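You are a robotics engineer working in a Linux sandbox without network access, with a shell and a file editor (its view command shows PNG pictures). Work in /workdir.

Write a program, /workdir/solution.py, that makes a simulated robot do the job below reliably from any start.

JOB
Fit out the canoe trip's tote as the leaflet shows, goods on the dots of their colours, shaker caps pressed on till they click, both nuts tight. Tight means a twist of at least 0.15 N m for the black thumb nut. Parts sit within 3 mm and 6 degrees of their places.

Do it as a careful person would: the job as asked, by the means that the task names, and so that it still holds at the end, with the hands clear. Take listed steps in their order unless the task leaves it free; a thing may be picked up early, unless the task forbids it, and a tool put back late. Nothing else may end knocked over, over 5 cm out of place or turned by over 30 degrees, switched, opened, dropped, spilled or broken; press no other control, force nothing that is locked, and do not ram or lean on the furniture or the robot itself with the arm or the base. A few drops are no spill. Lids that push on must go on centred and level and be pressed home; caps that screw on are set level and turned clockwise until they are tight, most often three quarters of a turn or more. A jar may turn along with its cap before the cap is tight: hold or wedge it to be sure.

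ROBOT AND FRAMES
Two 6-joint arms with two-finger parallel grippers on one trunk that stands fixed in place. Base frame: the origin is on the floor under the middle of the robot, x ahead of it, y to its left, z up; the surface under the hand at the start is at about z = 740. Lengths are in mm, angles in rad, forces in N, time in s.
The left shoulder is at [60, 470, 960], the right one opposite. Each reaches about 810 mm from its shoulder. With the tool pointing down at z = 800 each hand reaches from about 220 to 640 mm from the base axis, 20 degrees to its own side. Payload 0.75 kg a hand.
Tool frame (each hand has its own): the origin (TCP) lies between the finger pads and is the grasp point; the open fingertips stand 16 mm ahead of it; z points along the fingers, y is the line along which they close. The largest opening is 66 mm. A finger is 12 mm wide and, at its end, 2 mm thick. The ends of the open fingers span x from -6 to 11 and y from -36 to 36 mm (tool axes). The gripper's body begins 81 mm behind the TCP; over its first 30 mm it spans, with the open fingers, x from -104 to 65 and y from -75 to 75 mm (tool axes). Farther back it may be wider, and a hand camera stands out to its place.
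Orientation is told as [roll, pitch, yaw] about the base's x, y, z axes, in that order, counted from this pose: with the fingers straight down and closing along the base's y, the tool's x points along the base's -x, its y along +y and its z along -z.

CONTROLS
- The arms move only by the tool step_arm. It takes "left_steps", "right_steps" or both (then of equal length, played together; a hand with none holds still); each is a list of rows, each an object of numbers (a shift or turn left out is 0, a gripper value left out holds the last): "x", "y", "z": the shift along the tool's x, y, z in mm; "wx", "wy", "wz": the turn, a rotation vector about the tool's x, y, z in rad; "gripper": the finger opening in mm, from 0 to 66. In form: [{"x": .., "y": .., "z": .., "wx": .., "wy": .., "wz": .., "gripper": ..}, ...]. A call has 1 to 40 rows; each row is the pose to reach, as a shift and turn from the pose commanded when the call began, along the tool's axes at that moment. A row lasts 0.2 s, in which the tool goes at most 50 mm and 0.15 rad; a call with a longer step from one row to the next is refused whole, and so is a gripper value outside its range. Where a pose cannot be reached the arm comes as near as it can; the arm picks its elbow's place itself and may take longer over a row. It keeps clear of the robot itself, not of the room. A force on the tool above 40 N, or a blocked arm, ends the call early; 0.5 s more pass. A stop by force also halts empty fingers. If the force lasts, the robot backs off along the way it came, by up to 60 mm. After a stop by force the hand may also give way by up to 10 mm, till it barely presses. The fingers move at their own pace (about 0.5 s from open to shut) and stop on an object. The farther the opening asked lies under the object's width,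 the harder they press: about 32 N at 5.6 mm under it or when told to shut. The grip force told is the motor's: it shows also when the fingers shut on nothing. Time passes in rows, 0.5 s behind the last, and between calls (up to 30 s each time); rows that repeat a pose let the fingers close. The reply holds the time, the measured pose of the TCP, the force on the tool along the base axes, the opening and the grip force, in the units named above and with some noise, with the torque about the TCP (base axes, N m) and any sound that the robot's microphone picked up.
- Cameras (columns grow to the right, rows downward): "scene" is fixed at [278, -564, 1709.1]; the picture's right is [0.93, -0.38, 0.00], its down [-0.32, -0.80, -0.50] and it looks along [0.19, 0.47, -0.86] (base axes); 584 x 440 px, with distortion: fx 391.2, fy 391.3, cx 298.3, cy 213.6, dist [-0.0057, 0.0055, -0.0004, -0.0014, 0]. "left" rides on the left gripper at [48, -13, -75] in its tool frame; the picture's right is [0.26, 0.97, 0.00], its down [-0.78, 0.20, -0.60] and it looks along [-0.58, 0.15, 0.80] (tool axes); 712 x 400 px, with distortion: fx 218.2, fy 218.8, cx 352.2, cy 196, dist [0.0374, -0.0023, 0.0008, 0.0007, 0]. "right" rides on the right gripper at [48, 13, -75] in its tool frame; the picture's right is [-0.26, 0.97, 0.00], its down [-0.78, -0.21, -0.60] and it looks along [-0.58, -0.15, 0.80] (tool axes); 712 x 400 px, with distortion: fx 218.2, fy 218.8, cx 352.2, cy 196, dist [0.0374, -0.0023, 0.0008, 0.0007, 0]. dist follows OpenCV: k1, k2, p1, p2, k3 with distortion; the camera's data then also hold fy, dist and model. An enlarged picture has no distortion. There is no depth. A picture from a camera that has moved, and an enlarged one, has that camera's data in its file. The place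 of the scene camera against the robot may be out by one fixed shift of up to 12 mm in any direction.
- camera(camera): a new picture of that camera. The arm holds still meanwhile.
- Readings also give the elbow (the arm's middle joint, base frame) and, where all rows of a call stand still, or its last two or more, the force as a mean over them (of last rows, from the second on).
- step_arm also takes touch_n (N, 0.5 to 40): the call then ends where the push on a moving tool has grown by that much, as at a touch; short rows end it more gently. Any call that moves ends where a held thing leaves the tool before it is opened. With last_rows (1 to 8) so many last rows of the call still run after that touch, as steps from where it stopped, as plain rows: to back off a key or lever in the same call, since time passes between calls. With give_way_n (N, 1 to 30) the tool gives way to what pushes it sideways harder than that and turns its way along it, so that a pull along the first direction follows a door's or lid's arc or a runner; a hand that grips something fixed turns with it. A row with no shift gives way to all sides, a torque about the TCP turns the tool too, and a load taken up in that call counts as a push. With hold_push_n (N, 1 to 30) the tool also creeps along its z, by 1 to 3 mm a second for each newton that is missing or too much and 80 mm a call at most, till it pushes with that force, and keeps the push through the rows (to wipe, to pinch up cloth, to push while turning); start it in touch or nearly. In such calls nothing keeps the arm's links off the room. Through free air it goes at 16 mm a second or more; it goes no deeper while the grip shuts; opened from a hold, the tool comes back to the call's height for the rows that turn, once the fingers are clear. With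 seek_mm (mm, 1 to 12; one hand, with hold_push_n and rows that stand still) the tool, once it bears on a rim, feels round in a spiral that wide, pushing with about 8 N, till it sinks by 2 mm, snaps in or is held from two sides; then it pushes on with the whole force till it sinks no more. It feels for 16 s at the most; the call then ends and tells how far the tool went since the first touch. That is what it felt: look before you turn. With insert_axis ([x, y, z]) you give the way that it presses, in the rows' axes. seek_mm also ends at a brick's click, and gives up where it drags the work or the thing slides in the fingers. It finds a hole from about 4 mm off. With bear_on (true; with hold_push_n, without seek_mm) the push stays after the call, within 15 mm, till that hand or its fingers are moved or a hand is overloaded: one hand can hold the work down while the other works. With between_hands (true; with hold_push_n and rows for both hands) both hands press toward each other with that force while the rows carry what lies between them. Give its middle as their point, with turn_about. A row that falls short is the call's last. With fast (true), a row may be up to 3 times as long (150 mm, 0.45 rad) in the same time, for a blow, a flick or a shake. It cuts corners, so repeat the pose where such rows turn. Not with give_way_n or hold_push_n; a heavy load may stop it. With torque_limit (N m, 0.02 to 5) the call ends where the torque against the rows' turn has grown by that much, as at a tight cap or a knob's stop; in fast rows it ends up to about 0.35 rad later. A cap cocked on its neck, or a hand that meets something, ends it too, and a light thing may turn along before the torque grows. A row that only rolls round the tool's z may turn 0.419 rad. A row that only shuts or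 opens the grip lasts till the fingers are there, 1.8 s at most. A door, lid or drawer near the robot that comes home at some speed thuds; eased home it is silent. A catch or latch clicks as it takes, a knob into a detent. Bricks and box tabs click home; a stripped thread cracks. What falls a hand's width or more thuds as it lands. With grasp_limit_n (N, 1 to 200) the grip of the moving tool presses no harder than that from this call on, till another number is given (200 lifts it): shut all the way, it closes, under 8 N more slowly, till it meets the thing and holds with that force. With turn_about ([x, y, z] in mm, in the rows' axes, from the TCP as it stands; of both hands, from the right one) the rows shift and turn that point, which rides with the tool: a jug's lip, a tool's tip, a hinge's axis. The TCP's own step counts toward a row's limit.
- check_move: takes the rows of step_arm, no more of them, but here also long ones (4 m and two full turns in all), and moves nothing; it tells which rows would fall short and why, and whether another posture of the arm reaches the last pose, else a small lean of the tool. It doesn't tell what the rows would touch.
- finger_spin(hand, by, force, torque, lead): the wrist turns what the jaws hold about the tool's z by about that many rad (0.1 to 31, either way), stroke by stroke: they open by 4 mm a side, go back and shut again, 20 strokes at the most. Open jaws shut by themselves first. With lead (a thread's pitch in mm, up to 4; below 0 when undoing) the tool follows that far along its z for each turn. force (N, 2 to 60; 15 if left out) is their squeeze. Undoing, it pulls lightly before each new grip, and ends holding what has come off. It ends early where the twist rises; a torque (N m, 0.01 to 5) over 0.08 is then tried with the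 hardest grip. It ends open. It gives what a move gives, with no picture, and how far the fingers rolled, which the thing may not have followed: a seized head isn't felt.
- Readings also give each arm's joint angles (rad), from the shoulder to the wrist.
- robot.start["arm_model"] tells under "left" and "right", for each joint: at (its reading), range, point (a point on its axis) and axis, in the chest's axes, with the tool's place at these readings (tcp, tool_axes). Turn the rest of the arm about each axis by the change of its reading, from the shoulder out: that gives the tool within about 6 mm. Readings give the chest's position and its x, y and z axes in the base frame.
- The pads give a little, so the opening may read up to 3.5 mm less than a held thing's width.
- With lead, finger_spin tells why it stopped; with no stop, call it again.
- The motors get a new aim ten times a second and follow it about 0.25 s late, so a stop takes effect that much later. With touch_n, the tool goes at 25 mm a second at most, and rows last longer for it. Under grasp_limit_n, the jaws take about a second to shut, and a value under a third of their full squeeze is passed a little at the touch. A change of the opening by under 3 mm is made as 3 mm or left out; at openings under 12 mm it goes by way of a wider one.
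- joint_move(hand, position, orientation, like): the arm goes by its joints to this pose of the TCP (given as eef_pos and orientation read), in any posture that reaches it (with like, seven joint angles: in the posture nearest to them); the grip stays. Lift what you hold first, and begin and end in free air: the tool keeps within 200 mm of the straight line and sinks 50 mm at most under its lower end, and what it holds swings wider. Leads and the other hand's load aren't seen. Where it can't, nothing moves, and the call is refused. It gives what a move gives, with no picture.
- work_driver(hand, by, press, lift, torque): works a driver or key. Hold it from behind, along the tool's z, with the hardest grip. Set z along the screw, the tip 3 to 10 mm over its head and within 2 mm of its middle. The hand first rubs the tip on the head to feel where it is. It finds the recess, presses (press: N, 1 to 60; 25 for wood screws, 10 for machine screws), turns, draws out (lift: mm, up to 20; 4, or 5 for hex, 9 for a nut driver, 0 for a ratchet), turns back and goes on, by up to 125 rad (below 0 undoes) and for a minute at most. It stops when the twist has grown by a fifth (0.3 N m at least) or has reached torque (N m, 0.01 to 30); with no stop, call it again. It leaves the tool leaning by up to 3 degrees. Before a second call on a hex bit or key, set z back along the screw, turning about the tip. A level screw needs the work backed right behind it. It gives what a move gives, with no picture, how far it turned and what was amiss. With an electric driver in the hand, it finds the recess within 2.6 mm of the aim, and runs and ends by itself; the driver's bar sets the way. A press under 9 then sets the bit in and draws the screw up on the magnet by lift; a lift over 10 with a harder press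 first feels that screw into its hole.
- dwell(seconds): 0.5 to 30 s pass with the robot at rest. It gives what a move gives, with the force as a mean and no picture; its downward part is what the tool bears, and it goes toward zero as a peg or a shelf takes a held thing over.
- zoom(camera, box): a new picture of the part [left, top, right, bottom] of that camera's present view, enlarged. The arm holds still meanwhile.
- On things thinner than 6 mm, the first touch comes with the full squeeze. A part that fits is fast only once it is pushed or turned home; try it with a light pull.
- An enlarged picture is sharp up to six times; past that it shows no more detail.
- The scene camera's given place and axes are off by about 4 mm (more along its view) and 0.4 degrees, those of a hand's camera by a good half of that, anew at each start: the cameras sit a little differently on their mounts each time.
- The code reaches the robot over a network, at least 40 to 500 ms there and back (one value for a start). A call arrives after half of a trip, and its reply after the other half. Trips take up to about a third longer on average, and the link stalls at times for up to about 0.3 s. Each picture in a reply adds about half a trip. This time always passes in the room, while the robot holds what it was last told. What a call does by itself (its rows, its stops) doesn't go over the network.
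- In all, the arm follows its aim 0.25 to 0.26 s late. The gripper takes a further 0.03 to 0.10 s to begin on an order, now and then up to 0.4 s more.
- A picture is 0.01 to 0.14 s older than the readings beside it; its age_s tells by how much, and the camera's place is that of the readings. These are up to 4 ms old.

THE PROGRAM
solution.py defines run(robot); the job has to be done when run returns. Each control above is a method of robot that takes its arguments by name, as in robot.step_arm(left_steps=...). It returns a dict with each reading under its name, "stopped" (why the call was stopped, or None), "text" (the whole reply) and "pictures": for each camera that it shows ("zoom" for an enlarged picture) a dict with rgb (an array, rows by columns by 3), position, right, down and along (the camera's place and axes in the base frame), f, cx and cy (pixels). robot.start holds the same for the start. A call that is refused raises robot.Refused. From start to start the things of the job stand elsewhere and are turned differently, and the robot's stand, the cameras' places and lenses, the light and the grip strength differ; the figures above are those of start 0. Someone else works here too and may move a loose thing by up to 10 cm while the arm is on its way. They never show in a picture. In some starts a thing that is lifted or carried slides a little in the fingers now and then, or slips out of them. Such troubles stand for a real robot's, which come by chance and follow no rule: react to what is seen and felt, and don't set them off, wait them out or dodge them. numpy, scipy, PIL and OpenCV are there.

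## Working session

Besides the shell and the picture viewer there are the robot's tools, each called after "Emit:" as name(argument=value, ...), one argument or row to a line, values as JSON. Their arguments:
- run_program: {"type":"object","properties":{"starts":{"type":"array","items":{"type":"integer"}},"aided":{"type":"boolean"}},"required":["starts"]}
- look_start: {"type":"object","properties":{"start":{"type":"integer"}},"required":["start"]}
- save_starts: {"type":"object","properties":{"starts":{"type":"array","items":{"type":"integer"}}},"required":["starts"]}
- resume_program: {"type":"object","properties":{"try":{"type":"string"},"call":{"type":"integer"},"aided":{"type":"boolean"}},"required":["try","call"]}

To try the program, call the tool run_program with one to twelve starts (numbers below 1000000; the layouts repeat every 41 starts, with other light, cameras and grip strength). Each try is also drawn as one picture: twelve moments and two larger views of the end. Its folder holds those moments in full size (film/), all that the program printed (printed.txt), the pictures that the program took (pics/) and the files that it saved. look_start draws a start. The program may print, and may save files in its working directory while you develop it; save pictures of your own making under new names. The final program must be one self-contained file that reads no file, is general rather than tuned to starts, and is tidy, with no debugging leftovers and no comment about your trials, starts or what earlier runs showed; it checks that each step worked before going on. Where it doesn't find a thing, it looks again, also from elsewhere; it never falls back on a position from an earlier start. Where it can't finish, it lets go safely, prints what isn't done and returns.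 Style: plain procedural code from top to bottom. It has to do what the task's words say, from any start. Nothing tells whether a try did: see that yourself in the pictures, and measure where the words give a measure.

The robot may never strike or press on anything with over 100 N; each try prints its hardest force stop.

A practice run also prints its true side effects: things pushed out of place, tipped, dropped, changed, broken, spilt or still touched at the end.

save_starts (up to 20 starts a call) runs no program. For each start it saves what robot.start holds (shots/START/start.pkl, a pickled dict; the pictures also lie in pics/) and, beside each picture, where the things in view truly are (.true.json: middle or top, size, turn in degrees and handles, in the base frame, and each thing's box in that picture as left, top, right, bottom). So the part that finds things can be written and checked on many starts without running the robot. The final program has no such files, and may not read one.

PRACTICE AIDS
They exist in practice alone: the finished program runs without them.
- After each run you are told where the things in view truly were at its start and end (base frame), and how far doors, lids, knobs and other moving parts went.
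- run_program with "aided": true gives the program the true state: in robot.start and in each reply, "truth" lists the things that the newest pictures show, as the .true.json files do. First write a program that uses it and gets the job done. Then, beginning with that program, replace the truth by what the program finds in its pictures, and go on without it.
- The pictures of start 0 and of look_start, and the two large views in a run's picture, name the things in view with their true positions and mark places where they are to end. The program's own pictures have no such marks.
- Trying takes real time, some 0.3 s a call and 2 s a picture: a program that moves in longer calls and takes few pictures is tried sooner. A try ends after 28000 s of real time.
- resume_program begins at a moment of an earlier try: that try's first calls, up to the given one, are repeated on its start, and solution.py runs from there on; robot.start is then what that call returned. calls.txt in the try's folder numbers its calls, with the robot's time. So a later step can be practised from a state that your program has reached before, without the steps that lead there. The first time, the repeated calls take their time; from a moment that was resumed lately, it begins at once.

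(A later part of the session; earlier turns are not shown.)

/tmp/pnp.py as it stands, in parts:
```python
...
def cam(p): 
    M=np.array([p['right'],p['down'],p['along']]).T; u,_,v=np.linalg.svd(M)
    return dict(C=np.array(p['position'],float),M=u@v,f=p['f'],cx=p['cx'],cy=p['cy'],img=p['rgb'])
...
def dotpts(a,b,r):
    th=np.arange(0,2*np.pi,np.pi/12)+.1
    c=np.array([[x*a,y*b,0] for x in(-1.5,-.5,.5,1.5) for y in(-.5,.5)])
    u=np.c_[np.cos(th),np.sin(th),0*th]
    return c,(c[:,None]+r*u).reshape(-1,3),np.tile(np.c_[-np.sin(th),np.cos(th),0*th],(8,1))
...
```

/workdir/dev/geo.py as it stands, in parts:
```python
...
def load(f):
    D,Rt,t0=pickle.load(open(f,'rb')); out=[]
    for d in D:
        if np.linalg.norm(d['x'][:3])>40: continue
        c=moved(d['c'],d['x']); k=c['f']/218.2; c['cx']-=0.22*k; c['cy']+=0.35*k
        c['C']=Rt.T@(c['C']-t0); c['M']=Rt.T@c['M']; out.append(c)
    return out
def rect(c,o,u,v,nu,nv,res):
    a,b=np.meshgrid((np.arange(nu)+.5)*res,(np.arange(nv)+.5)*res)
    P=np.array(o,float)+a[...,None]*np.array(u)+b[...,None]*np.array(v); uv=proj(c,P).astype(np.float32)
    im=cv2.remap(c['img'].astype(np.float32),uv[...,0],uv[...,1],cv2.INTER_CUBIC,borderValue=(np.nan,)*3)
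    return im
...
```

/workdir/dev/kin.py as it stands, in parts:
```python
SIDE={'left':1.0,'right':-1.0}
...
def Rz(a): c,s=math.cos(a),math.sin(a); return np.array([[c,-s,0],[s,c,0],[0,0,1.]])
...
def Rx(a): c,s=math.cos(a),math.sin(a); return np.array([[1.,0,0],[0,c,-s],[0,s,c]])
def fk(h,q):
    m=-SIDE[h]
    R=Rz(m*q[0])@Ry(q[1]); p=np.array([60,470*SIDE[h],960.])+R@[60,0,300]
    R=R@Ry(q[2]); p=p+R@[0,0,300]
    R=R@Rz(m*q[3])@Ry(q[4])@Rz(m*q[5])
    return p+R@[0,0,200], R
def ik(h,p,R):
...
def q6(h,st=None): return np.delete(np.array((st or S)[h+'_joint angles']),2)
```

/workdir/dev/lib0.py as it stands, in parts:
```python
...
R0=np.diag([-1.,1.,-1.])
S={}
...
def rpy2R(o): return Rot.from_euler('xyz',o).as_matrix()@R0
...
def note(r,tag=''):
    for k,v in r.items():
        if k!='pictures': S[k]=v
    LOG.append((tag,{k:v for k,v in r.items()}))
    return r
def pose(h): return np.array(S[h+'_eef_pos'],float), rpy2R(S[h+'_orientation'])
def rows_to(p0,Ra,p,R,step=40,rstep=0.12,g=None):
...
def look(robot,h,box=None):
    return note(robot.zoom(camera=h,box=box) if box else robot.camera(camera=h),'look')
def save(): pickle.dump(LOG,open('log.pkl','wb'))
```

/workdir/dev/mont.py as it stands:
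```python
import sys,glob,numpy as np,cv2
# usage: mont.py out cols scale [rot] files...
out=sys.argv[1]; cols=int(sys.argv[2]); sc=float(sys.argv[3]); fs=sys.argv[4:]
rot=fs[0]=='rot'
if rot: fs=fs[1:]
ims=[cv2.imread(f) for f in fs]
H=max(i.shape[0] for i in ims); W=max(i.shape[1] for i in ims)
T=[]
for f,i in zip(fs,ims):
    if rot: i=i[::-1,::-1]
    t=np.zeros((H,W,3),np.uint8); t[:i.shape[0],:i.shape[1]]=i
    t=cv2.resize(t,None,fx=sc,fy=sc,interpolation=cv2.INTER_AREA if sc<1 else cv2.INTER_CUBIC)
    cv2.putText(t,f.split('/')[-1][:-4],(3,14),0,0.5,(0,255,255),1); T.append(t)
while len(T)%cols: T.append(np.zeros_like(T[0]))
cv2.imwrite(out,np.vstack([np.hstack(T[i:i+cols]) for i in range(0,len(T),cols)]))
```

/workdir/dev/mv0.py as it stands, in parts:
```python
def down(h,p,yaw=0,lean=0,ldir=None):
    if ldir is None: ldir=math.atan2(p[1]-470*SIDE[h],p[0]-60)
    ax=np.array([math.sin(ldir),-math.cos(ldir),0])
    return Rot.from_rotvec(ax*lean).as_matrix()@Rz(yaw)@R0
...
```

View /workdir/pics/a.png

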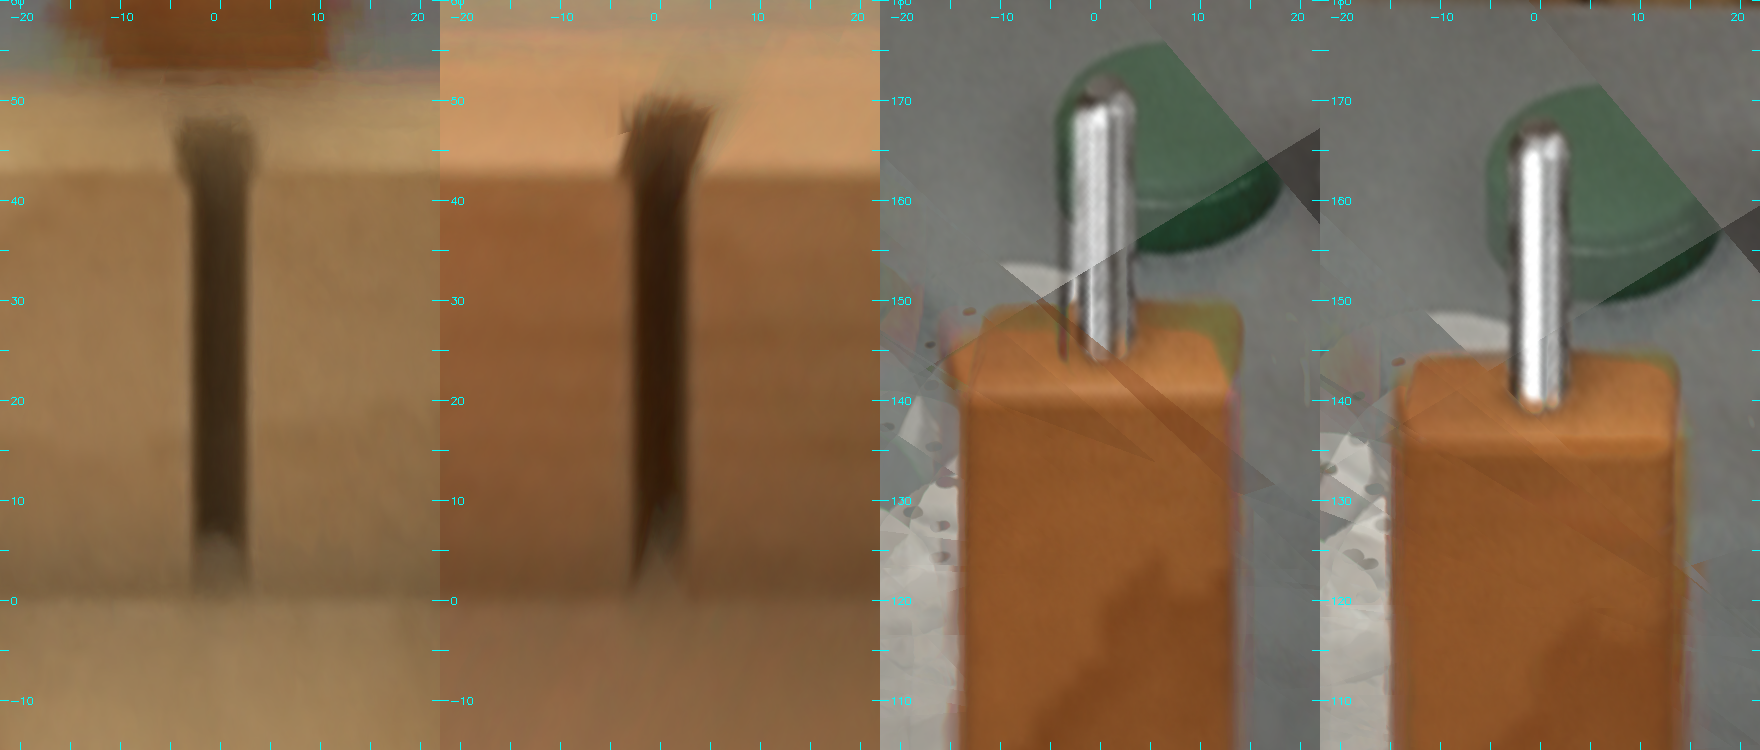

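```bash
cd /workdir/dev; cat > t4.py <<'EOF'
CMD={}
REC=[]
def sendP(robot,h,P,tag,g=None,**kw):
    p0,Ra=CMD[h]
    rows=[dict(zip(['x','y','z','wx','wy','wz'],[float(v) for v in np.r_[Ra.T@(a-p0),Rot.from_matrix(Ra.T@b).as_rotvec()]])) for a,b in P]
    if g is not None:
        for r in rows: r['gripper']=g
    r=robot.step_arm(**{h+'_steps':rows},**kw); CMD[h]=P[-1]
    for k,v in r.items(): S[k]=v
    REC.append((tag,h,P[-1],q6(h),pose(h),S[h+'_contact_force'],S[h+'_wrist_torque'],S['time_s'],r['stopped'],S[h+'_width'],S[h+'_gripper_force']))
def go(robot,h,p,R,n=20,tag='go',g=None):
    qa=ik(h,*CMD[h]); qb=ik(h,p,R); sendP(robot,h,[fk(h,qa+(qb-qa)*i/n) for i in range(1,n+1)],tag,g)
def run(robot):
    note(robot.start)
    for h in SIDE: CMD[h]=pose(h)
    h='left'
    p=np.array([450,130,980.]); R=down(h,p,-1,0.2); go(robot,h,p,R); qb=ik(h,p,R)
    for j in (0,1,2,4):
        for a in list(np.arange(0,0.03,0.002))+list(np.arange(0.03,-0.012,-0.002)):
            q=qb.copy(); q[j]+=a; sendP(robot,h,[fk(h,q)],f'j{j}')
        go(robot,h,p,R,2)
    p=np.array([400,470,850.]); R=down(h,p,0,0); go(robot,h,p,R,g=0)
    for z in list(range(790,725,-4))+list(range(730,790,8)):
        go(robot,h,[400,470,z],R,2,'press')
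    go(robot,h,[400,470,950],R,6,g=66)
    T=[t for t in robot.start['truth'] if t['name']=='plywood tote'][0]
    c=np.array(T['centre']); a=math.radians(T['yaw']); e=np.array([math.cos(a),math.sin(a),0]); e*=np.sign(e[1])
    p=c+146.5*e; p[2]=980; R=down(h,p,math.atan2(e[1],e[0]),0) 
    R=down(h,p,math.atan2(e[1],e[0])-math.pi/2,0)
    go(robot,h,p,R); p[2]=880; go(robot,h,p,R,6); go(robot,h,p,R,4,g=0)
    go(robot,h,p+[-5,0,0],R,2)
    go(robot,h,p+[110,0,0],Rz(0.0)@R,15); 
    go(robot,h,p+[110,0,0],Rz(-0.3)@R,15); 
    go(robot,h,p+[110,0,0],Rz(-0.3)@R,3,g=66); go(robot,h,p+[90,20,120],Rz(-0.3)@R,6)
    look(robot,'scene')
    pickle.dump(REC,open('rec.pkl','wb'))
EOF
cat lib0.py kin.py mv0.py t4.py > ../solution.py
```

```text
(no output)
```

Emit:
run_program(
  starts=[11],
  aided=true,
)

```text
start 11: the program ran to its end; ended at 171 s after 185 calls; force stops 1, the hardest at 40 N; side effects: none; picture: runs/007_start11/film.png
truly, at the start (base frame, mm): plywood tote middle [428.0, 26.0, 828.0], turned -86.0 degrees; long divider middle [420.0, 220.0, 778.0], turned 0.0 degrees; short divider middle [420.0, 260.0, 778.0], turned 0.0 degrees; short divider middle [420.0, 300.0, 778.0], turned 0.0 degrees; short divider middle [420.0, 340.0, 778.0], turned 0.0 degrees; salt shaker middle [347.0, -289.0, 782.0], turned 38.0 degrees; pepper shaker middle [615.0, -249.0, 782.0], turned -7.0 degrees; cinnamon shaker middle [354.0, -525.0, 782.0], turned 12.0 degrees; chili shaker middle [449.0, -406.0, 782.0], turned 99.0 degrees; oil flask middle [460.0, -487.0, 797.0], turned 124.0 degrees; syrup flask middle [537.0, -222.0, 797.0], turned -89.0 degrees; soap flask middle [535.0, -290.0, 797.0], turned 92.0 degrees; match tin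 middle [576.0, -92.0, 787.0], turned -164.0 degrees; carrying bar middle [250.0, 17.0, 748.0], turned -90.0 degrees; shaker cap middle [431.0, -322.0, 747.0], turned -116.0 degrees; shaker cap middle [448.0, -229.0, 747.0], turned 174.0 degrees
truly, at the end (base frame, mm): plywood tote middle [459.0, 28.0, 828.0], turned -105.0 degrees; long divider middle [420.0, 220.0, 778.0], turned 0.0 degrees; short divider middle [420.0, 260.0, 778.0], turned 0.0 degrees; short divider middle [420.0, 300.0, 778.0], turned 0.0 degrees; short divider middle [420.0, 340.0, 778.0], turned 0.0 degrees; salt shaker middle [347.0, -289.0, 782.0], turned 38.0 degrees; pepper shaker middle [615.0, -249.0, 782.0], turned -7.0 degrees; cinnamon shaker middle [354.0, -525.0, 782.0], turned 12.0 degrees; chili shaker middle [449.0, -406.0, 782.0], turned 99.0 degrees; oil flask middle [460.0, -487.0, 797.0], turned 124.0 degrees; syrup flask middle [537.0, -222.0, 797.0], turned -89.0 degrees; soap flask middle [535.0, -290.0, 797.0], turned 92.0 degrees; match tin middle [579.0, -92.0, 787.0], turned -165.0 degrees; carrying bar middle [250.0, 17.0, 748.0], turned -90.0 degrees; shaker cap middle [431.0, -322.0, 747.0], turned -116.0 degrees; shaker cap middle [448.0, -229.0, 747.0], turned 174.0 degrees
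```

```bash
cd /workdir/dev; cat > /tmp/an4.py <<'EOF'
exec(open('/workdir/dev/lib0.py').read()); exec(open('/workdir/dev/kin.py').read())
np.set_printoptions(suppress=True,linewidth=190,precision=1)
R=pickle.load(open('../runs/007_start11/rec.pkl','rb'))
h='left'; qb=ik(h,*R[0][2])
for j in (0,1,2,4):
    B=[r for r in R if r[0]==f'j{j}']
    print('cmd ',np.round([(ik(h,*b[2])-qb)[j]*1e3 for b in B]).astype(int))
    print('q   ',np.round([(b[3]-qb)[j]*1e3 for b in B]).astype(int))
    print('z   ',np.array([b[4][0][2]-980 for b in B])[::2])
    print('others std',np.std([b[3]*1e3 for b in B],0))
for r in R:
    if r[0]=='press': print(r[2][0][2].round(),r[4][0],r[5],r[8])
for r in R[-9:]: print(r[2][0],r[4][0],r[5],r[8:])
EOF
python3 /tmp/an4.py
```

```text
cmd  [  0   2   4   6   8  10  12  14  16  18  20  22  24  26  28  30  28  26  24  22  20  18  16  14  12  10   8   6   4   2   0  -2  -4  -6  -8 -10]
q    [  4   4   4   4   4   6   7   7   9  11  13  14  18  18  20  23  25  25  25  25  23  20  20  16  13  13  11   7   7   4   2  -1  -1  -5  -7 -10]
z    [-7.5 -7.3 -7.1 -6.4 -6.4 -6.1 -5.9 -5.7 -5.6 -5.4 -5.2 -5.1 -4.7 -4.6 -4.6 -4.4 -4.5 -4.2]
others std [9.5 2.5 1.4 2.5 1.7 2.9]
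cmd  [  0   2   4   6   8  10  12  14  16  18  20  22  24  26  28  30  28  26  24  22  20  18  16  14  12  10   8   6   4   2   0  -2  -4  -6  -8 -10]
q    [ 9  9  9  9  9  9  9  9  9 11 11 11 13 16 16 18 18 18 18 20 20 20 20 20 20 20 20 18 18 18 18 13 11 11 11 11]
z    [ -4.2  -4.   -4.9  -4.9  -5.   -6.3  -6.9  -9.9 -10.1 -10.3 -10.8 -10.6 -10.7 -10.4  -9.9  -9.4  -5.9  -5.5]
others std [0.6 4.4 1.5 2.  3.6 0.3]
cmd  [  0   2   4   6   8  10  12  14  16  18  20  22  24  26  28  30  28  26  24  22  20  18  16  14  12  10   8   6   4   2   0  -2  -4  -6  -8 -10]
q    [ 2  2  2  9 12 12 12 14 14 16 21 23 26 30 30 35 35 33 30 24 24 24 23 17 17 14 12  9  7  7  7  5  2 -5 -5 -5]
z    [ -4.8  -4.9  -7.7  -7.8  -8.  -10.2 -11.2 -12.7 -13.8 -12.4 -10.1 -10.3  -8.5  -6.7  -5.4  -5.2  -3.2  -0.8]
others std [ 0.7  1.  11.3  1.5  5.1  0.9]
cmd  [  0   2   4   6   8  10  12  14  16  18  20  22  24  26  28  30  28  26  24  22  20  18  16  14  12  10   8   6   4   2   0  -2  -4  -6  -8 -10]
q    [-6 -6  8 10 10  8  8 10 10 10 24 26 26 26 29 29 33 33 35 33 31 24 19 19 19 12 10 14  7  7  7  1  1  1  1 -2]
z    [-3.1 -3.7 -3.6 -3.5 -3.5 -4.1 -3.9 -3.8 -3.6 -2.8 -2.5 -2.  -2.  -1.8 -1.5 -1.4 -1.1 -1. ]
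others std [ 0.   0.9  2.5  1.9 11.8  0.3]
790.0 [404.  464.5 790.9] [0.2, 0.5, 0.5] None
786.0 [403.3 464.6 787.6] [0.7, 0.0, 2.1] None
782.0 [403.  464.6 784. ] [1.1, -0.7, 0.7] None
778.0 [402.8 464.5 779.7] [0.5, -0.1, 2.2] None
774.0 [402.6 464.5 775.8] [0.5, 0.6, 1.4] None
770.0 [402.9 464.7 772.2] [0.6, 0.5, 1.9] None
766.0 [402.7 464.7 768.1] [0.4, -0.1, 2.1] None
762.0 [403.  464.5 763.4] [-0.8, 0.2, 1.6] None
758.0 [402.9 464.7 759.5] [0.9, -0.3, 1.1] None
754.0 [402.4 464.7 756.1] [0.3, 0.3, 0.6] None
750.0 [402.6 464.7 755.6] [-3.3, 0.3, 14.4] None
746.0 [402.9 464.8 755.5] [-8.9, 2.1, 26.8] None
742.0 [403.  464.9 755.4] [-12.1, 2.1, 36.2] None
738.0 [403.3 462.1 756. ] [-0.2, -0.4, 2.2] stopped in row 1 (left hand): the force on the tool passed its limit at 40 N (the readings are from after the stop); the commanded pose is now the measured one
734.0 [404.4 463.1 755.6] [-2.9, -0.3, 7.2] None
730.0 [404.6 463.2 755.4] [-6.0, -0.8, 19.9] None
726.0 [404.8 463.3 755.3] [-12.1, 0.5, 31.1] None
730.0 [404.7 463.3 755.3] [-9.5, -0.3, 24.2] None
738.0 [404.4 463.1 755.6] [0.9, -0.9, 3.4] None
746.0 [401.7 463.4 759.2] [1.9, -0.5, -2.6] None
754.0 [401.1 463.2 767.1] [1.3, 0.5, -2.9] None
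762.0 [400.8 463.2 775.4] [1.4, -0.5, -2.0] None
770.0 [399.9 463.4 781.9] [1.4, 0.6, -2.4] None
778.0 [399.6 463.5 790.6] [1.7, 0.0, -1.9] None
786.0 [398.4 463.7 798.1] [0.3, 0.2, -2.1] None
[400. 470. 950.] [398.7 468.2 959.7] [-0.6, -0.2, -1.9] (None, 66.0, 0.2)
[417.8 172.1 980. ] [ 420.2  175.6 1000.5] [-4.0, 3.9, -1.4] (None, 66.0, 0.0)
[417.8 172.1 880. ] [423.8 172.3 907. ] [0.2, -0.6, 1.3] (None, 66.0, 0.0)
[417.8 172.1 880. ] [423.5 174.1 905.1] [-0.5, 0.0, 3.9] (None, 13.9, 33.4)
[412.8 172.1 880. ] [423.4 174.2 905. ] [4.0, -2.0, 5.6] (None, 13.9, 33.3)
[527.8 172.1 880. ] [521.4 159.8 914.4] [-9.8, 4.1, 9.0] (None, 14.5, 33.1)
[527.8 172.1 880. ] [527.4 164.  914.2] [-1.3, -0.8, 10.9] (None, 13.9, 32.7)
[527.8 172.1 880. ] [526.2 164.4 913.3] [-2.2, 1.6, -0.6] (None, 66.0, 0.0)
[ 507.8  192.1 1000. ] [ 509.9  191.  1007.3] [1.1, -0.7, -1.1] (None, 66.0, 0.1)
```

```bash
cd /workdir/dev; sed -n '1,/^def run/p' t4.py | head -n -1 > mv1.py; cat > t5.py <<'EOF'
def run(robot):
    note(robot.start)
    for h in SIDE: CMD[h]=pose(h)
    h='left'; rng=np.random.default_rng(0)
    go(robot,'right',[300,-400,1050],R0)
    for k,(p,lean) in enumerate((([450,60,960.],0.35),([400,200,960.],0.0))):
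        p=np.array(p); R=down(h,p,-1,lean); go(robot,h,p,R)
        for i in range(24):
            d=np.r_[rng.uniform(-1.5,1.5,2),0]*(i>7)
            sendP(robot,h,[(p+d+[0,0,20],R),(p+d+[0,0,20],R),(p+d+[0,0,10],R),(p+d,R)],f'rep{k}')
        qb=ik(h,p,R)
        for i in range(24):
            d=np.r_[rng.uniform(-1.5,1.5,2),0]*(i>7); q=ik(h,p+d,R); b=np.array([1,-1,1,1,1,1])*0.035
            sendP(robot,h,[fk(h,q+b),fk(h,q+b),fk(h,q+b/2),fk(h,q)],f'jrep{k}')
    T=[t for t in robot.start['truth'] if t['name']=='plywood tote'][0]
    c=np.array(T['centre']); a=math.radians(T['yaw']); e=np.array([math.cos(a),math.sin(a),0]); e*=np.sign(e[1])
    p=c+146.5*e; p[2]=980
    R=down(h,p,math.atan2(e[1],e[0])-math.pi/2,0)
    go(robot,h,p,R); p[2]=880; go(robot,h,p,R,6); go(robot,h,p,R,4,g=0)
    go(robot,h,p+[0,-10,0],R,2)
    p2=p+[90,10,0]; R2=Rz(-0.65)@R
    R2=Rz(-0.65)@R
    go(robot,h,p+[50,0,0],Rz(-0.5)@R,15)
    go(robot,h,p+[40,-50,0],Rz(-0.7)@R,15)
    go(robot,h,*CMD[h],3,g=66); go(robot,h,p+[0,0,150],Rz(-0.7)@R,6)
    # gripper views
    p=np.array([330,60,1080.]); 
    pr=np.array([330,-170,1090.]); Rr=Rx(1.0)@Rz(1.57)@R0
    go(robot,h,p,R0); go(robot,'right',pr,Rr)
    for g in (66,0):
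      for yaw in (-2.2,-1.57,-0.8,0,0.8,1.57):
        if g==0 and yaw not in(-1.57,0): continue
        go(robot,h,p,Rz(yaw)@R0,30,g=g); look(robot,'right')
    save()
    pickle.dump(REC,open('rec.pkl','wb'))
EOF
sed -i 's/pr=np.array(\[330,-170,1090.\]); Rr=Rx(1.0)@Rz(1.57)@R0/pr=np.array([330,-150,1130.]); Rr=Rx(1.45)@Rz(1.57)@R0/' t5.py
cat lib0.py kin.py mv0.py mv1.py t5.py > ../solution.py; python3 - <<'EOF'
exec(open('/workdir/solution.py').read())
print(ik('right',[330,-150,1130.],Rx(1.45)@Rz(1.57)@R0))
for y in(-2.2,1.57): print(ik('left',[330,60,1080.],Rz(y)@R0))
EOF
```

```text
[ 0.42272272 -0.14020654  2.09123371  1.61412399  1.13416225 -1.93389574]
[ 0.98844338  0.54106096  0.71189789 -0.          1.8886338  -1.21155662]
[ 0.98844338  0.54106096  0.71189789 -0.          1.8886338   2.55844338]
```

```bash
cd /workdir/dev; sed -i 's/pr=np.array(\[330,-150,1130.\]); Rr=Rx(1.45)@Rz(1.57)@R0/pr=np.array([330,-130,1090.]); Rr=Rx(1.2)@Rz(-1.57)@R0/' t5.py; sed -i "s/go(robot,'right',pr,Rr)/go(robot,'right',pr,Rr,36)/" t5.py
cat lib0.py kin.py mv0.py mv1.py t5.py > ../solution.py; python3 - <<'EOF'
exec(open('/workdir/solution.py').read())
print(ik('right',[330,-130,1090.],Rx(1.2)@Rz(-1.57)@R0))
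EOF
```

```text
[ 0.51720762 -0.10393985  2.02213004  1.34767806  0.98040558  1.38985227]
```

Emit:
run_program(
  starts=[3],
  aided=true,
)

```text
start 3: the program crashed; ended at 180 s after 104 calls; force stops 0; side effects: tb tote is still touched; picture: runs/008_start3/film.png
truly, at the start (base frame, mm): plywood tote middle [558.0, 4.0, 828.0], turned 127.0 degrees; long divider middle [520.0, 220.0, 778.0], turned 0.0 degrees; short divider middle [520.0, 260.0, 778.0], turned 0.0 degrees; short divider middle [520.0, 300.0, 778.0], turned 0.0 degrees; short divider middle [520.0, 340.0, 778.0], turned 0.0 degrees; salt shaker middle [463.0, -284.0, 782.0], turned 36.0 degrees; pepper shaker middle [343.0, -392.0, 782.0], turned 90.0 degrees; cinnamon shaker middle [733.0, -302.0, 782.0], turned -19.0 degrees; chili shaker middle [515.0, -391.0, 782.0], turned -60.0 degrees; oil flask middle [585.0, -243.0, 797.0], turned -46.0 degrees; syrup flask middle [702.0, -227.0, 797.0], turned -82.0 degrees; soap flask middle [642.0, -502.0, 797.0], turned -71.0 degrees; match tin middle [614.0, -363.0, 787.0], turned -71.0 degrees; carrying bar middle [360.0, 8.0, 748.0], turned -96.0 degrees; shaker cap middle [360.0, -213.0, 747.0], turned -82.0 degrees; shaker cap middle [361.0, -297.0, 747.0], turned 146.0 degrees
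truly, at the end (base frame, mm): plywood tote middle [574.0, -13.0, 828.0], turned 114.0 degrees; long divider middle [520.0, 220.0, 778.0], turned 0.0 degrees; short divider middle [520.0, 260.0, 778.0], turned 0.0 degrees; short divider middle [520.0, 300.0, 778.0], turned 0.0 degrees; short divider middle [520.0, 340.0, 778.0], turned 0.0 degrees; salt shaker middle [463.0, -284.0, 782.0], turned 36.0 degrees; pepper shaker middle [343.0, -392.0, 782.0], turned 90.0 degrees; cinnamon shaker middle [733.0, -302.0, 782.0], turned -19.0 degrees; chili shaker middle [515.0, -391.0, 782.0], turned -60.0 degrees; oil flask middle [585.0, -243.0, 797.0], turned -46.0 degrees; syrup flask middle [702.0, -227.0, 797.0], turned -82.0 degrees; soap flask middle [642.0, -502.0, 797.0], turned -71.0 degrees; match tin middle [614.0, -363.0, 787.0], turned -71.0 degrees; carrying bar middle [360.0, 8.0, 748.0], turned -96.0 degrees; shaker cap middle [360.0, -213.0, 747.0], turned -82.0 degrees; shaker cap middle [361.0, -297.0, 747.0], turned 146.0 degrees
Traceback (most recent call last):
  File "solution.py", line 117, in run
    go(robot,h,p+[40,-50,0],Rz(-0.7)@R,15)
    ~~^^^^^^^^^^^^^^^^^^^^^^^^^^^^^^^^^^^^
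  File "solution.py", line 93, in go
    qa=ik(h,*CMD[h]); qb=ik(h,p,R); sendP(robot,h,[fk(h,qa+(qb-qa)*i/n) for i in range(1,n+1)],tag,g)
                                                            ~~^~~
TypeError: unsupported operand type(s) for -: 'NoneType' and 'float'
```

```bash
cd /workdir/dev; python3 - <<'EOF'
s=open('t5.py').read()
s=s.replace("""    go(robot,h,p+[50,0,0],Rz(-0.5)@R,15)
    go(robot,h,p+[40,-50,0],Rz(-0.7)@R,15)
    go(robot,h,*CMD[h],3,g=66); go(robot,h,p+[0,0,150],Rz(-0.7)@R,6)
""","""    go(robot,h,[400,200,880],Rz(0.75)@R,30)
    go(robot,h,*CMD[h],3,g=66); go(robot,h,[400,200,1030],Rz(0.75)@R,6)
""").replace("go(robot,h,p+[0,-10,0],R,2)","").replace("p[2]=980\n","p[2]=960\n").replace("R=down(h,p,math.atan2(e[1],e[0])-math.pi/2,0)","R=down(h,p,math.atan2(e[1],e[0])-math.pi/2,0.15)")
open('t5.py','w').write(s)
EOF
cat lib0.py kin.py mv0.py mv1.py t5.py > ../solution.py
```

```text
(no output)
```

Emit:
run_program(
  starts=[2],
  aided=true,
)

```text
start 2: the program ran to its end; ended at 257 s after 123 calls; force stops 0; side effects: none; picture: runs/009_start2/film.png
truly, at the start (base frame, mm): plywood tote middle [471.0, 44.0, 828.0], turned 49.0 degrees; long divider middle [420.0, 270.0, 778.0], turned 0.0 degrees; short divider middle [420.0, 310.0, 778.0], turned 0.0 degrees; short divider middle [420.0, 350.0, 778.0], turned 0.0 degrees; short divider middle [420.0, 390.0, 778.0], turned 0.0 degrees; salt shaker middle [740.0, -184.0, 782.0], turned 7.0 degrees; pepper shaker middle [463.0, -428.0, 782.0], turned 60.0 degrees; cinnamon shaker middle [648.0, -184.0, 782.0], turned -91.0 degrees; chili shaker middle [381.0, -172.0, 782.0], turned -100.0 degrees; oil flask middle [429.0, -291.0, 797.0],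 turned -115.0 degrees; syrup flask middle [278.0, -325.0, 797.0], turned 82.0 degrees; soap flask middle [459.0, -205.0, 797.0], turned 91.0 degrees; match tin middle [558.0, -179.0, 787.0], turned -78.0 degrees; carrying bar middle [268.0, 80.0, 748.0], turned -86.0 degrees; shaker cap middle [270.0, -169.0, 747.0], turned -157.0 degrees; shaker cap middle [293.0, -253.0, 747.0], turned -13.0 degrees
truly, at the end (base frame, mm): plywood tote middle [425.0, 54.0, 828.0], turned 98.0 degrees; long divider middle [420.0, 270.0, 778.0], turned 0.0 degrees; short divider middle [420.0, 310.0, 778.0], turned 0.0 degrees; short divider middle [420.0, 350.0, 778.0], turned 0.0 degrees; short divider middle [420.0, 390.0, 778.0], turned 0.0 degrees; salt shaker middle [740.0, -184.0, 782.0], turned 7.0 degrees; pepper shaker middle [463.0, -428.0, 782.0], turned 60.0 degrees; cinnamon shaker middle [648.0, -184.0, 782.0], turned -91.0 degrees; chili shaker middle [381.0, -172.0, 782.0], turned -100.0 degrees; oil flask middle [429.0, -291.0, 797.0], turned -115.0 degrees; syrup flask middle [278.0, -325.0, 797.0], turned 82.0 degrees; soap flask middle [459.0, -205.0, 797.0], turned 91.0 degrees; match tin middle [558.0, -179.0, 787.0], turned -78.0 degrees; carrying bar middle [268.0, 80.0, 748.0], turned -86.0 degrees; shaker cap middle [270.0, -169.0, 747.0], turned -157.0 degrees; shaker cap middle [293.0, -253.0, 747.0], turned -13.0 degrees
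```

```bash
cd /workdir/dev; cat > /tmp/an5.py <<'EOF'
exec(open('/workdir/dev/lib0.py').read()); exec(open('/workdir/dev/kin.py').read())
np.set_printoptions(suppress=True,linewidth=190,precision=2)
R=pickle.load(open('../runs/009_start2/rec.pkl','rb'))
for t in('rep0','jrep0','rep1','jrep1'):
    B=[r for r in R if r[0]==t]
    e=np.array([np.r_[b[4][0]-b[2][0],np.degrees(Rot.from_matrix(b[4][1]@b[2][1].T).as_rotvec())] for b in B])
    print(t,'same',e[1:8].mean(0),e[1:8].std(0),'varied',e[8:].mean(0),e[8:].std(0))
EOF
python3 /tmp/an5.py; cd ..; python3 dev/mont.py pics/a.png 2 1 $(ls runs/009_start2/pics/*right.png | tail -n +2)
```

```text
rep0 same [-0.86 -1.81  5.96 -0.5  -0.03  0.31] [0.21 0.29 0.65 0.   0.04 0.01] varied [-0.47 -1.02  3.82 -0.32  0.01  0.29] [0.71 0.54 1.77 0.14 0.13 0.05]
jrep0 same [-3.67  0.86  0.53  0.07  0.56  0.06] [0.47 0.36 0.25 0.14 0.04 0.13] varied [-3.77  0.73  0.61  0.06  0.58  0.11] [0.54 0.39 0.58 0.1  0.06 0.16]
rep1 same [-0.39 -1.71  3.63 -0.53 -0.16 -0.14] [0.17 0.12 0.54 0.01 0.04 0.03] varied [ 0.01 -1.38  4.31 -0.58 -0.22 -0.11] [0.49 0.48 0.91 0.1  0.11 0.02]
jrep1 same [-4.19  0.24  0.99 -0.28  0.55  0.2 ] [0.27 0.17 0.22 0.1  0.08 0.05] varied [-4.14  0.22  1.27 -0.27  0.48  0.16] [0.46 0.44 0.38 0.11 0.12 0.07]
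```

View /workdir/pics/a.png

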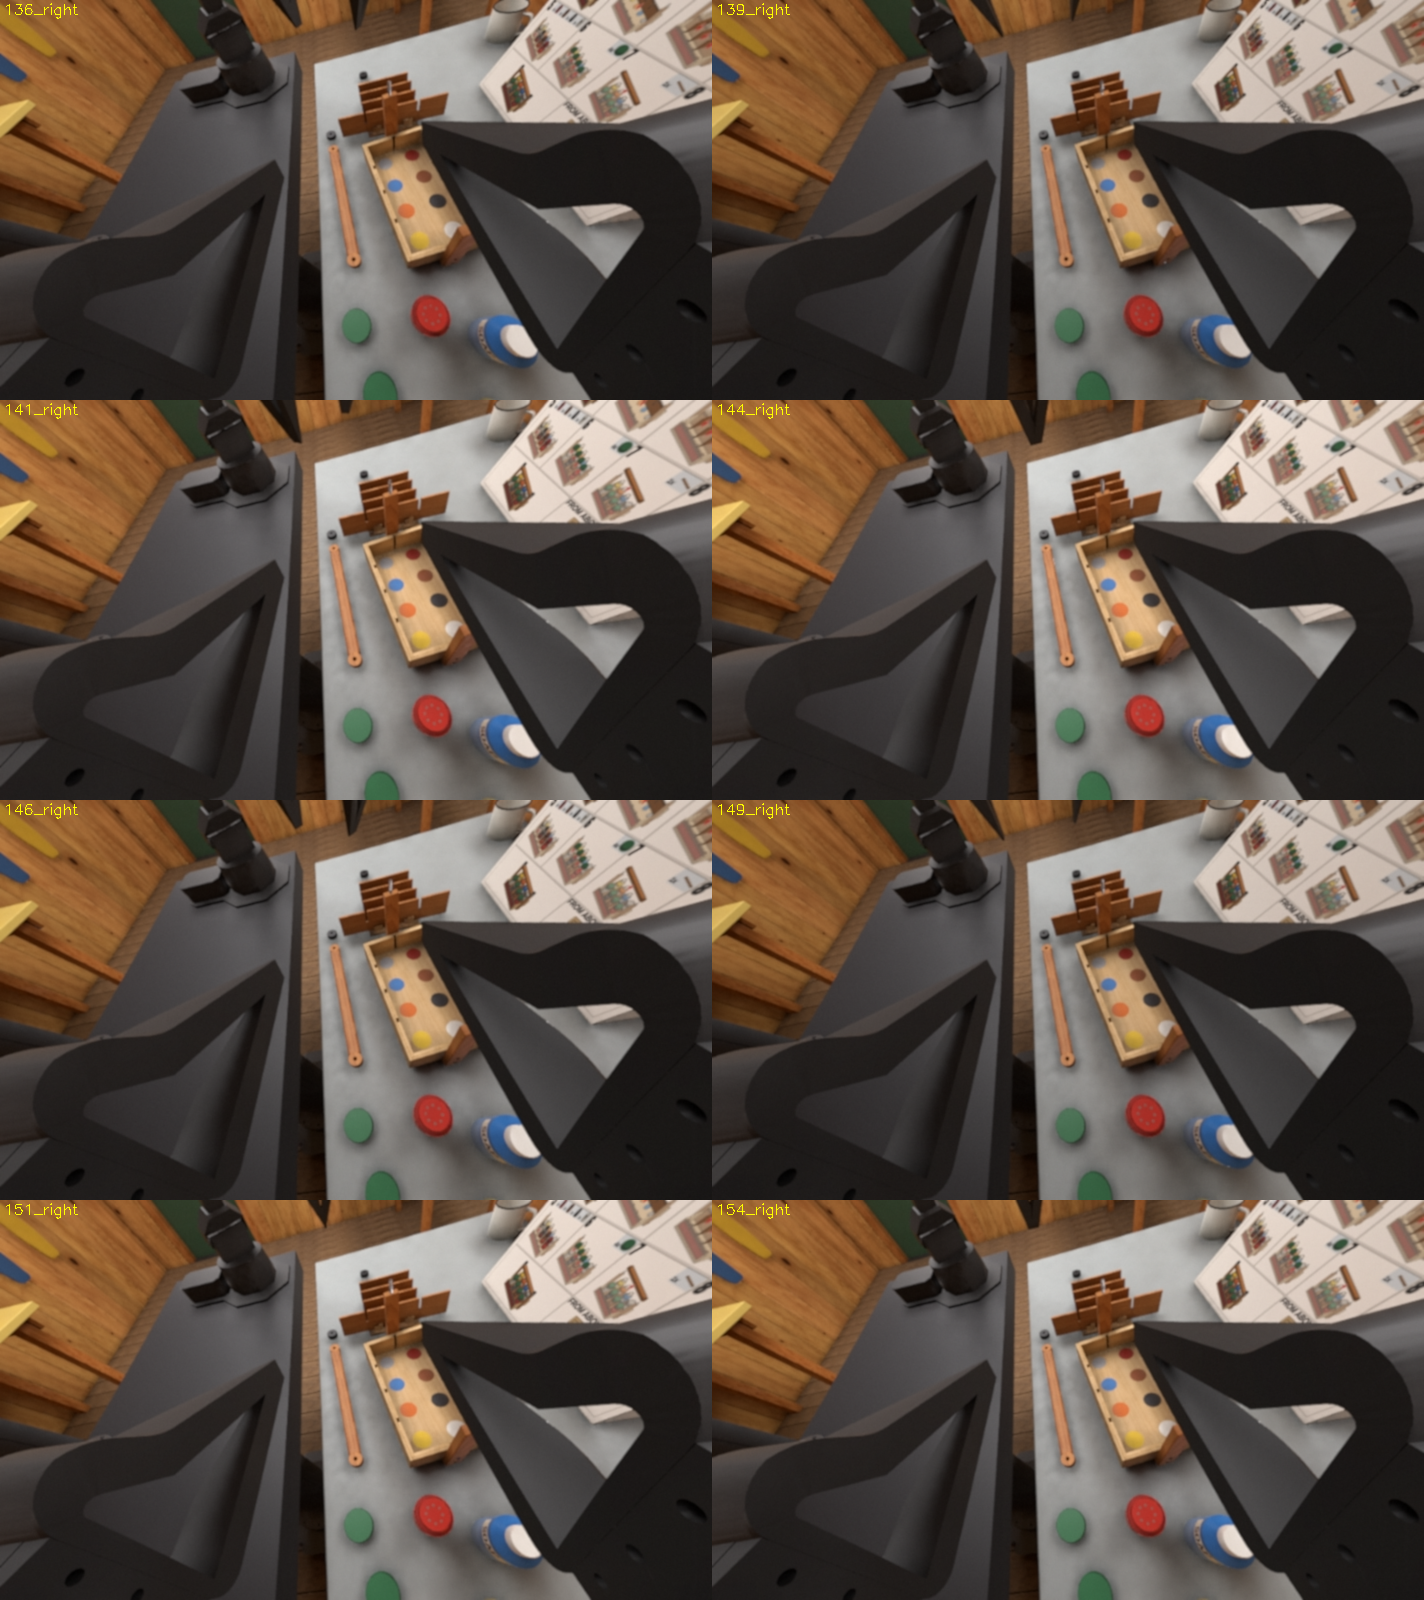

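```bash
cd /workdir/dev; cat > /tmp/g3.py <<'EOF'
exec(open('/workdir/dev/geo.py').read())
import json
T=[]
for s in range(20):
    st=pickle.load(open(f'/workdir/shots/{s}/start.pkl','rb')); t=st['truth'] if 'truth' in st else json.load(open(f'/workdir/shots/{s}/pics/000_scene.true.json'))['things']
    t=[k for k in t if k['name']=='plywood tote'][0]; Rt=Rz(math.radians(t['yaw'])); t0=np.array([*t['centre'][:2],749.])
    col=[]
    for h in('scene','left'):
        p=dict(st['pictures'][h]); K=np.array([[p['f'],0,p['cx']],[0,p['fy'],p['cy']],[0,0,1]]); K2=K.copy(); K2[1,1]=p['f']
        p['rgb']=cv2.undistort(p['rgb'],K,np.array(p['dist']),None,K2); c=cam(p)
        col.append(np.nan_to_num(rect(c,t0+Rt@[-170,-85,0],Rt[:,0],Rt[:,1],260,130,1.3)).clip(0,255).astype(np.uint8))
    T.append(np.vstack(col))
cv2.imwrite('/workdir/pics/a.png',np.vstack([np.hstack(T[i:i+5]) for i in range(0,20,5)])[...,::-1])
EOF
python3 /tmp/g3.py
```

```text
(no output)
```

View /workdir/pics/a.png

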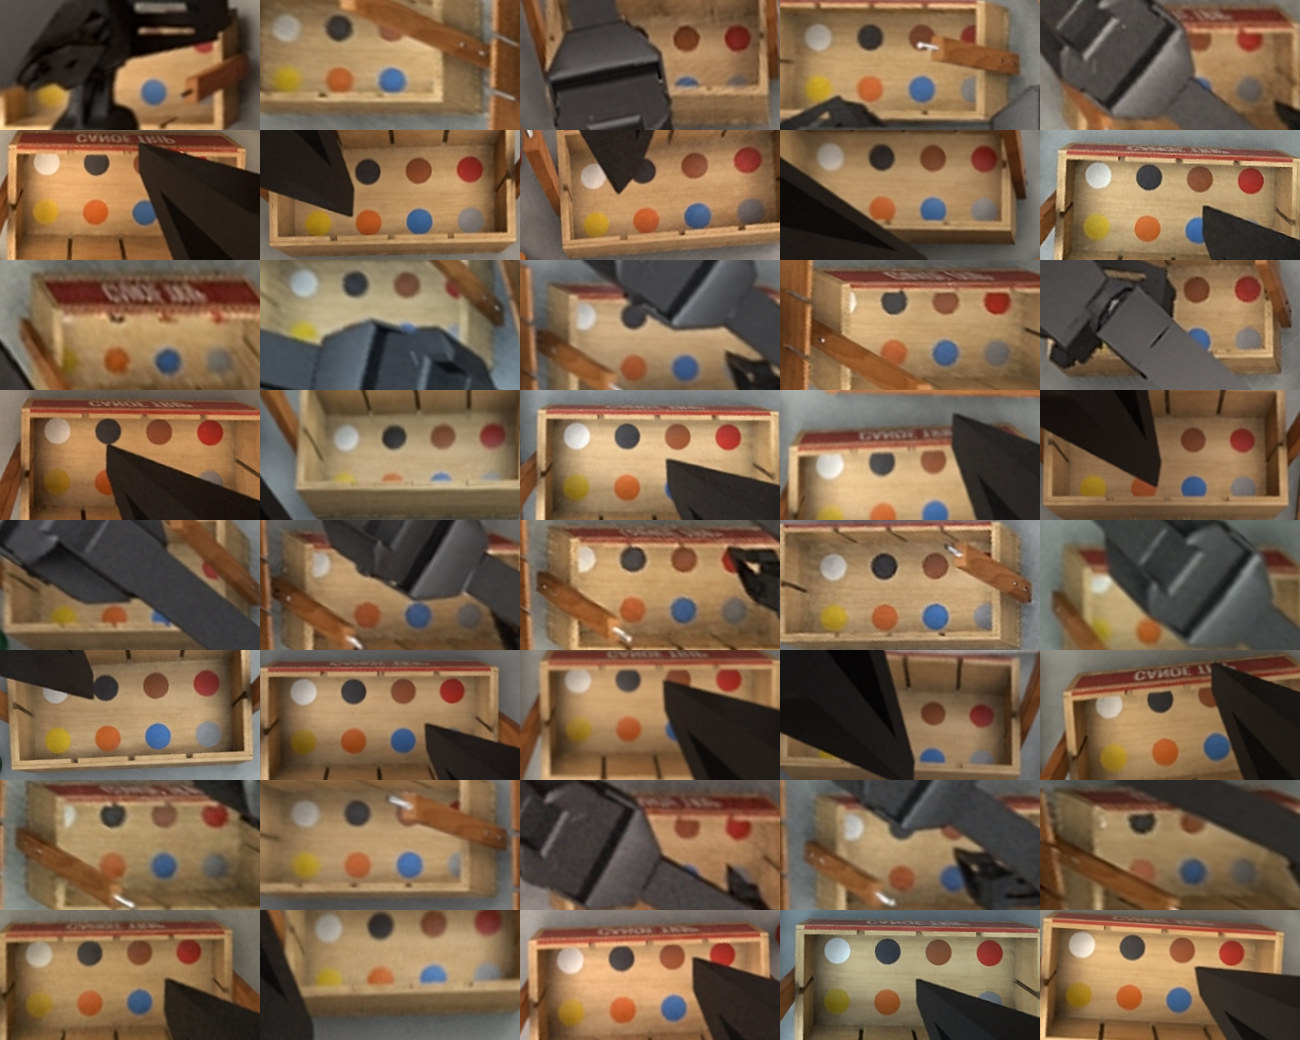

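```bash
mkdir -p /workdir/dev/src; cd /workdir/dev
cat > /tmp/mount.py <<'EOF'
exec(open('/workdir/dev/lib0.py').read()); exec(open('/workdir/dev/kin.py').read())
np.set_printoptions(suppress=True,linewidth=190,precision=4)
D,Rt,t0=pickle.load(open('/tmp/D8.pkl','rb'))
for h in SIDE:
    E=[d for d in D if d['h']==h]
    A=np.vstack([np.c_[d['R'],np.eye(3)] for d in E]); b=np.concatenate([d['c']['C']-d['p'] for d in E])
    x=np.linalg.lstsq(A,b,rcond=None)[0]; print(h,x,(A@x-b).std())
    M0=Rot.from_matrix([d['R'].T@d['c']['M'] for d in E]).mean(); print(M0.as_euler('ZXZ',degrees=True))
    w=np.array([Rot.from_matrix(d['c']['M']@(d['R']@M0.as_matrix()).T).as_rotvec() for d in E]); print(w.mean(0),w.std(0))
    o=[]
    for s in range(20):
        st=pickle.load(open(f'/workdir/shots/{s}/start.pkl','rb')); p=st['pictures'][h]; R=rpy2R(st[h+'_orientation'])
        M=np.array([p['right'],p['down'],p['along']]).T
        pf,Rf=fk(h,q6(h,st))
        o.append(np.r_[R.T@(p['position']-st[h+'_eef_pos']),Rot.from_matrix(R.T@M).as_euler('ZXZ',degrees=True),Rf.T@(p['position']-pf)])
    print(np.mean(o,0),np.std(o,0))
exec(open('/workdir/dev/geo.py').read())
Cs=load('/tmp/D8.pkl'); cen=dotpts(66,66,17)[0]; out=[]
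for c in Cs:
    o=[]
    for p in cen:
        im=np.log(rect(c,p+[-27,-27,0],[1,0,0],[0,1,0],27,27,2).clip(0,255)+12); yy,xx=np.mgrid[-13:14,-13:14]*2; rr=np.hypot(xx,yy)
        o.append(np.nanmean(im[rr<11],0)-np.nanmean(im[(rr>21)&(rr<27)],0))
    out.append(o)
print(np.round(np.nanmedian(out,0),2).tolist()); print(np.round(np.subtract(*np.nanpercentile(out,[84,16],axis=0))/2,2).tolist())
EOF
python3 /tmp/mount.py 2>&1 | grep -v Warn
```

```text
  o.append(np.nanmean(im[rr<11],0)-np.nanmean(im[(rr>21)&(rr<27)],0))
left [ 47.7187 -12.617  -75.018    0.1535  -0.6963  -0.3744] 0.1534581298170636
[-104.7104   36.6631  179.9428]
[ 0.0004  0.0021 -0.0005] [0.0009 0.0009 0.0008]
[  47.4581  -12.6316  -74.4434 -104.8106   36.6284   53.9759   47.6834  -12.2929  -74.9156] [  0.6345   0.6168   0.1594   0.0792   0.0588 171.6437   0.6741   0.7092   0.3778]
right [ 47.7195  12.6461 -75.1116  -0.4572  -0.5199  -0.6778] 0.17433650275710055
[ -75.0825   36.6454 -179.9282]
[0.0001 0.0014 0.0003] [0.0007 0.0008 0.0007]
[ 47.5893  12.5023 -74.3391 -75.1528  36.6303  53.9753  47.9281  12.2491 -74.5525] [  0.6166   0.6137   0.2988   0.0859   0.0585 171.6401   0.687    0.5987   0.3791]
[[0.3199999928474426, 0.49000000953674316, 0.7400000095367432], [0.09000000357627869, 0.07999999821186066, -0.5600000023841858], [-0.8700000047683716, -0.7099999785423279, -0.4000000059604645], [0.009999999776482582, -0.4099999964237213, -0.6899999976158142], [-0.23000000417232513, -0.5099999904632568, -0.5400000214576721], [-0.8999999761581421, -0.3199999928474426, 0.3700000047683716], [-0.009999999776482582, -0.8299999833106995, -0.6700000166893005], [-0.2800000011920929, -0.10000000149011612, 0.23000000417232513]]
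[[0.05, 0.06, 0.05], [0.06, 0.05, 0.14], [0.14, 0.15, 0.13], [0.01, 0.03, 0.07], [0.06, 0.12, 0.21], [0.06, 0.03, 0.02], [0.05, 0.19, 0.25], [0.03, 0.02, 0.02]]
```

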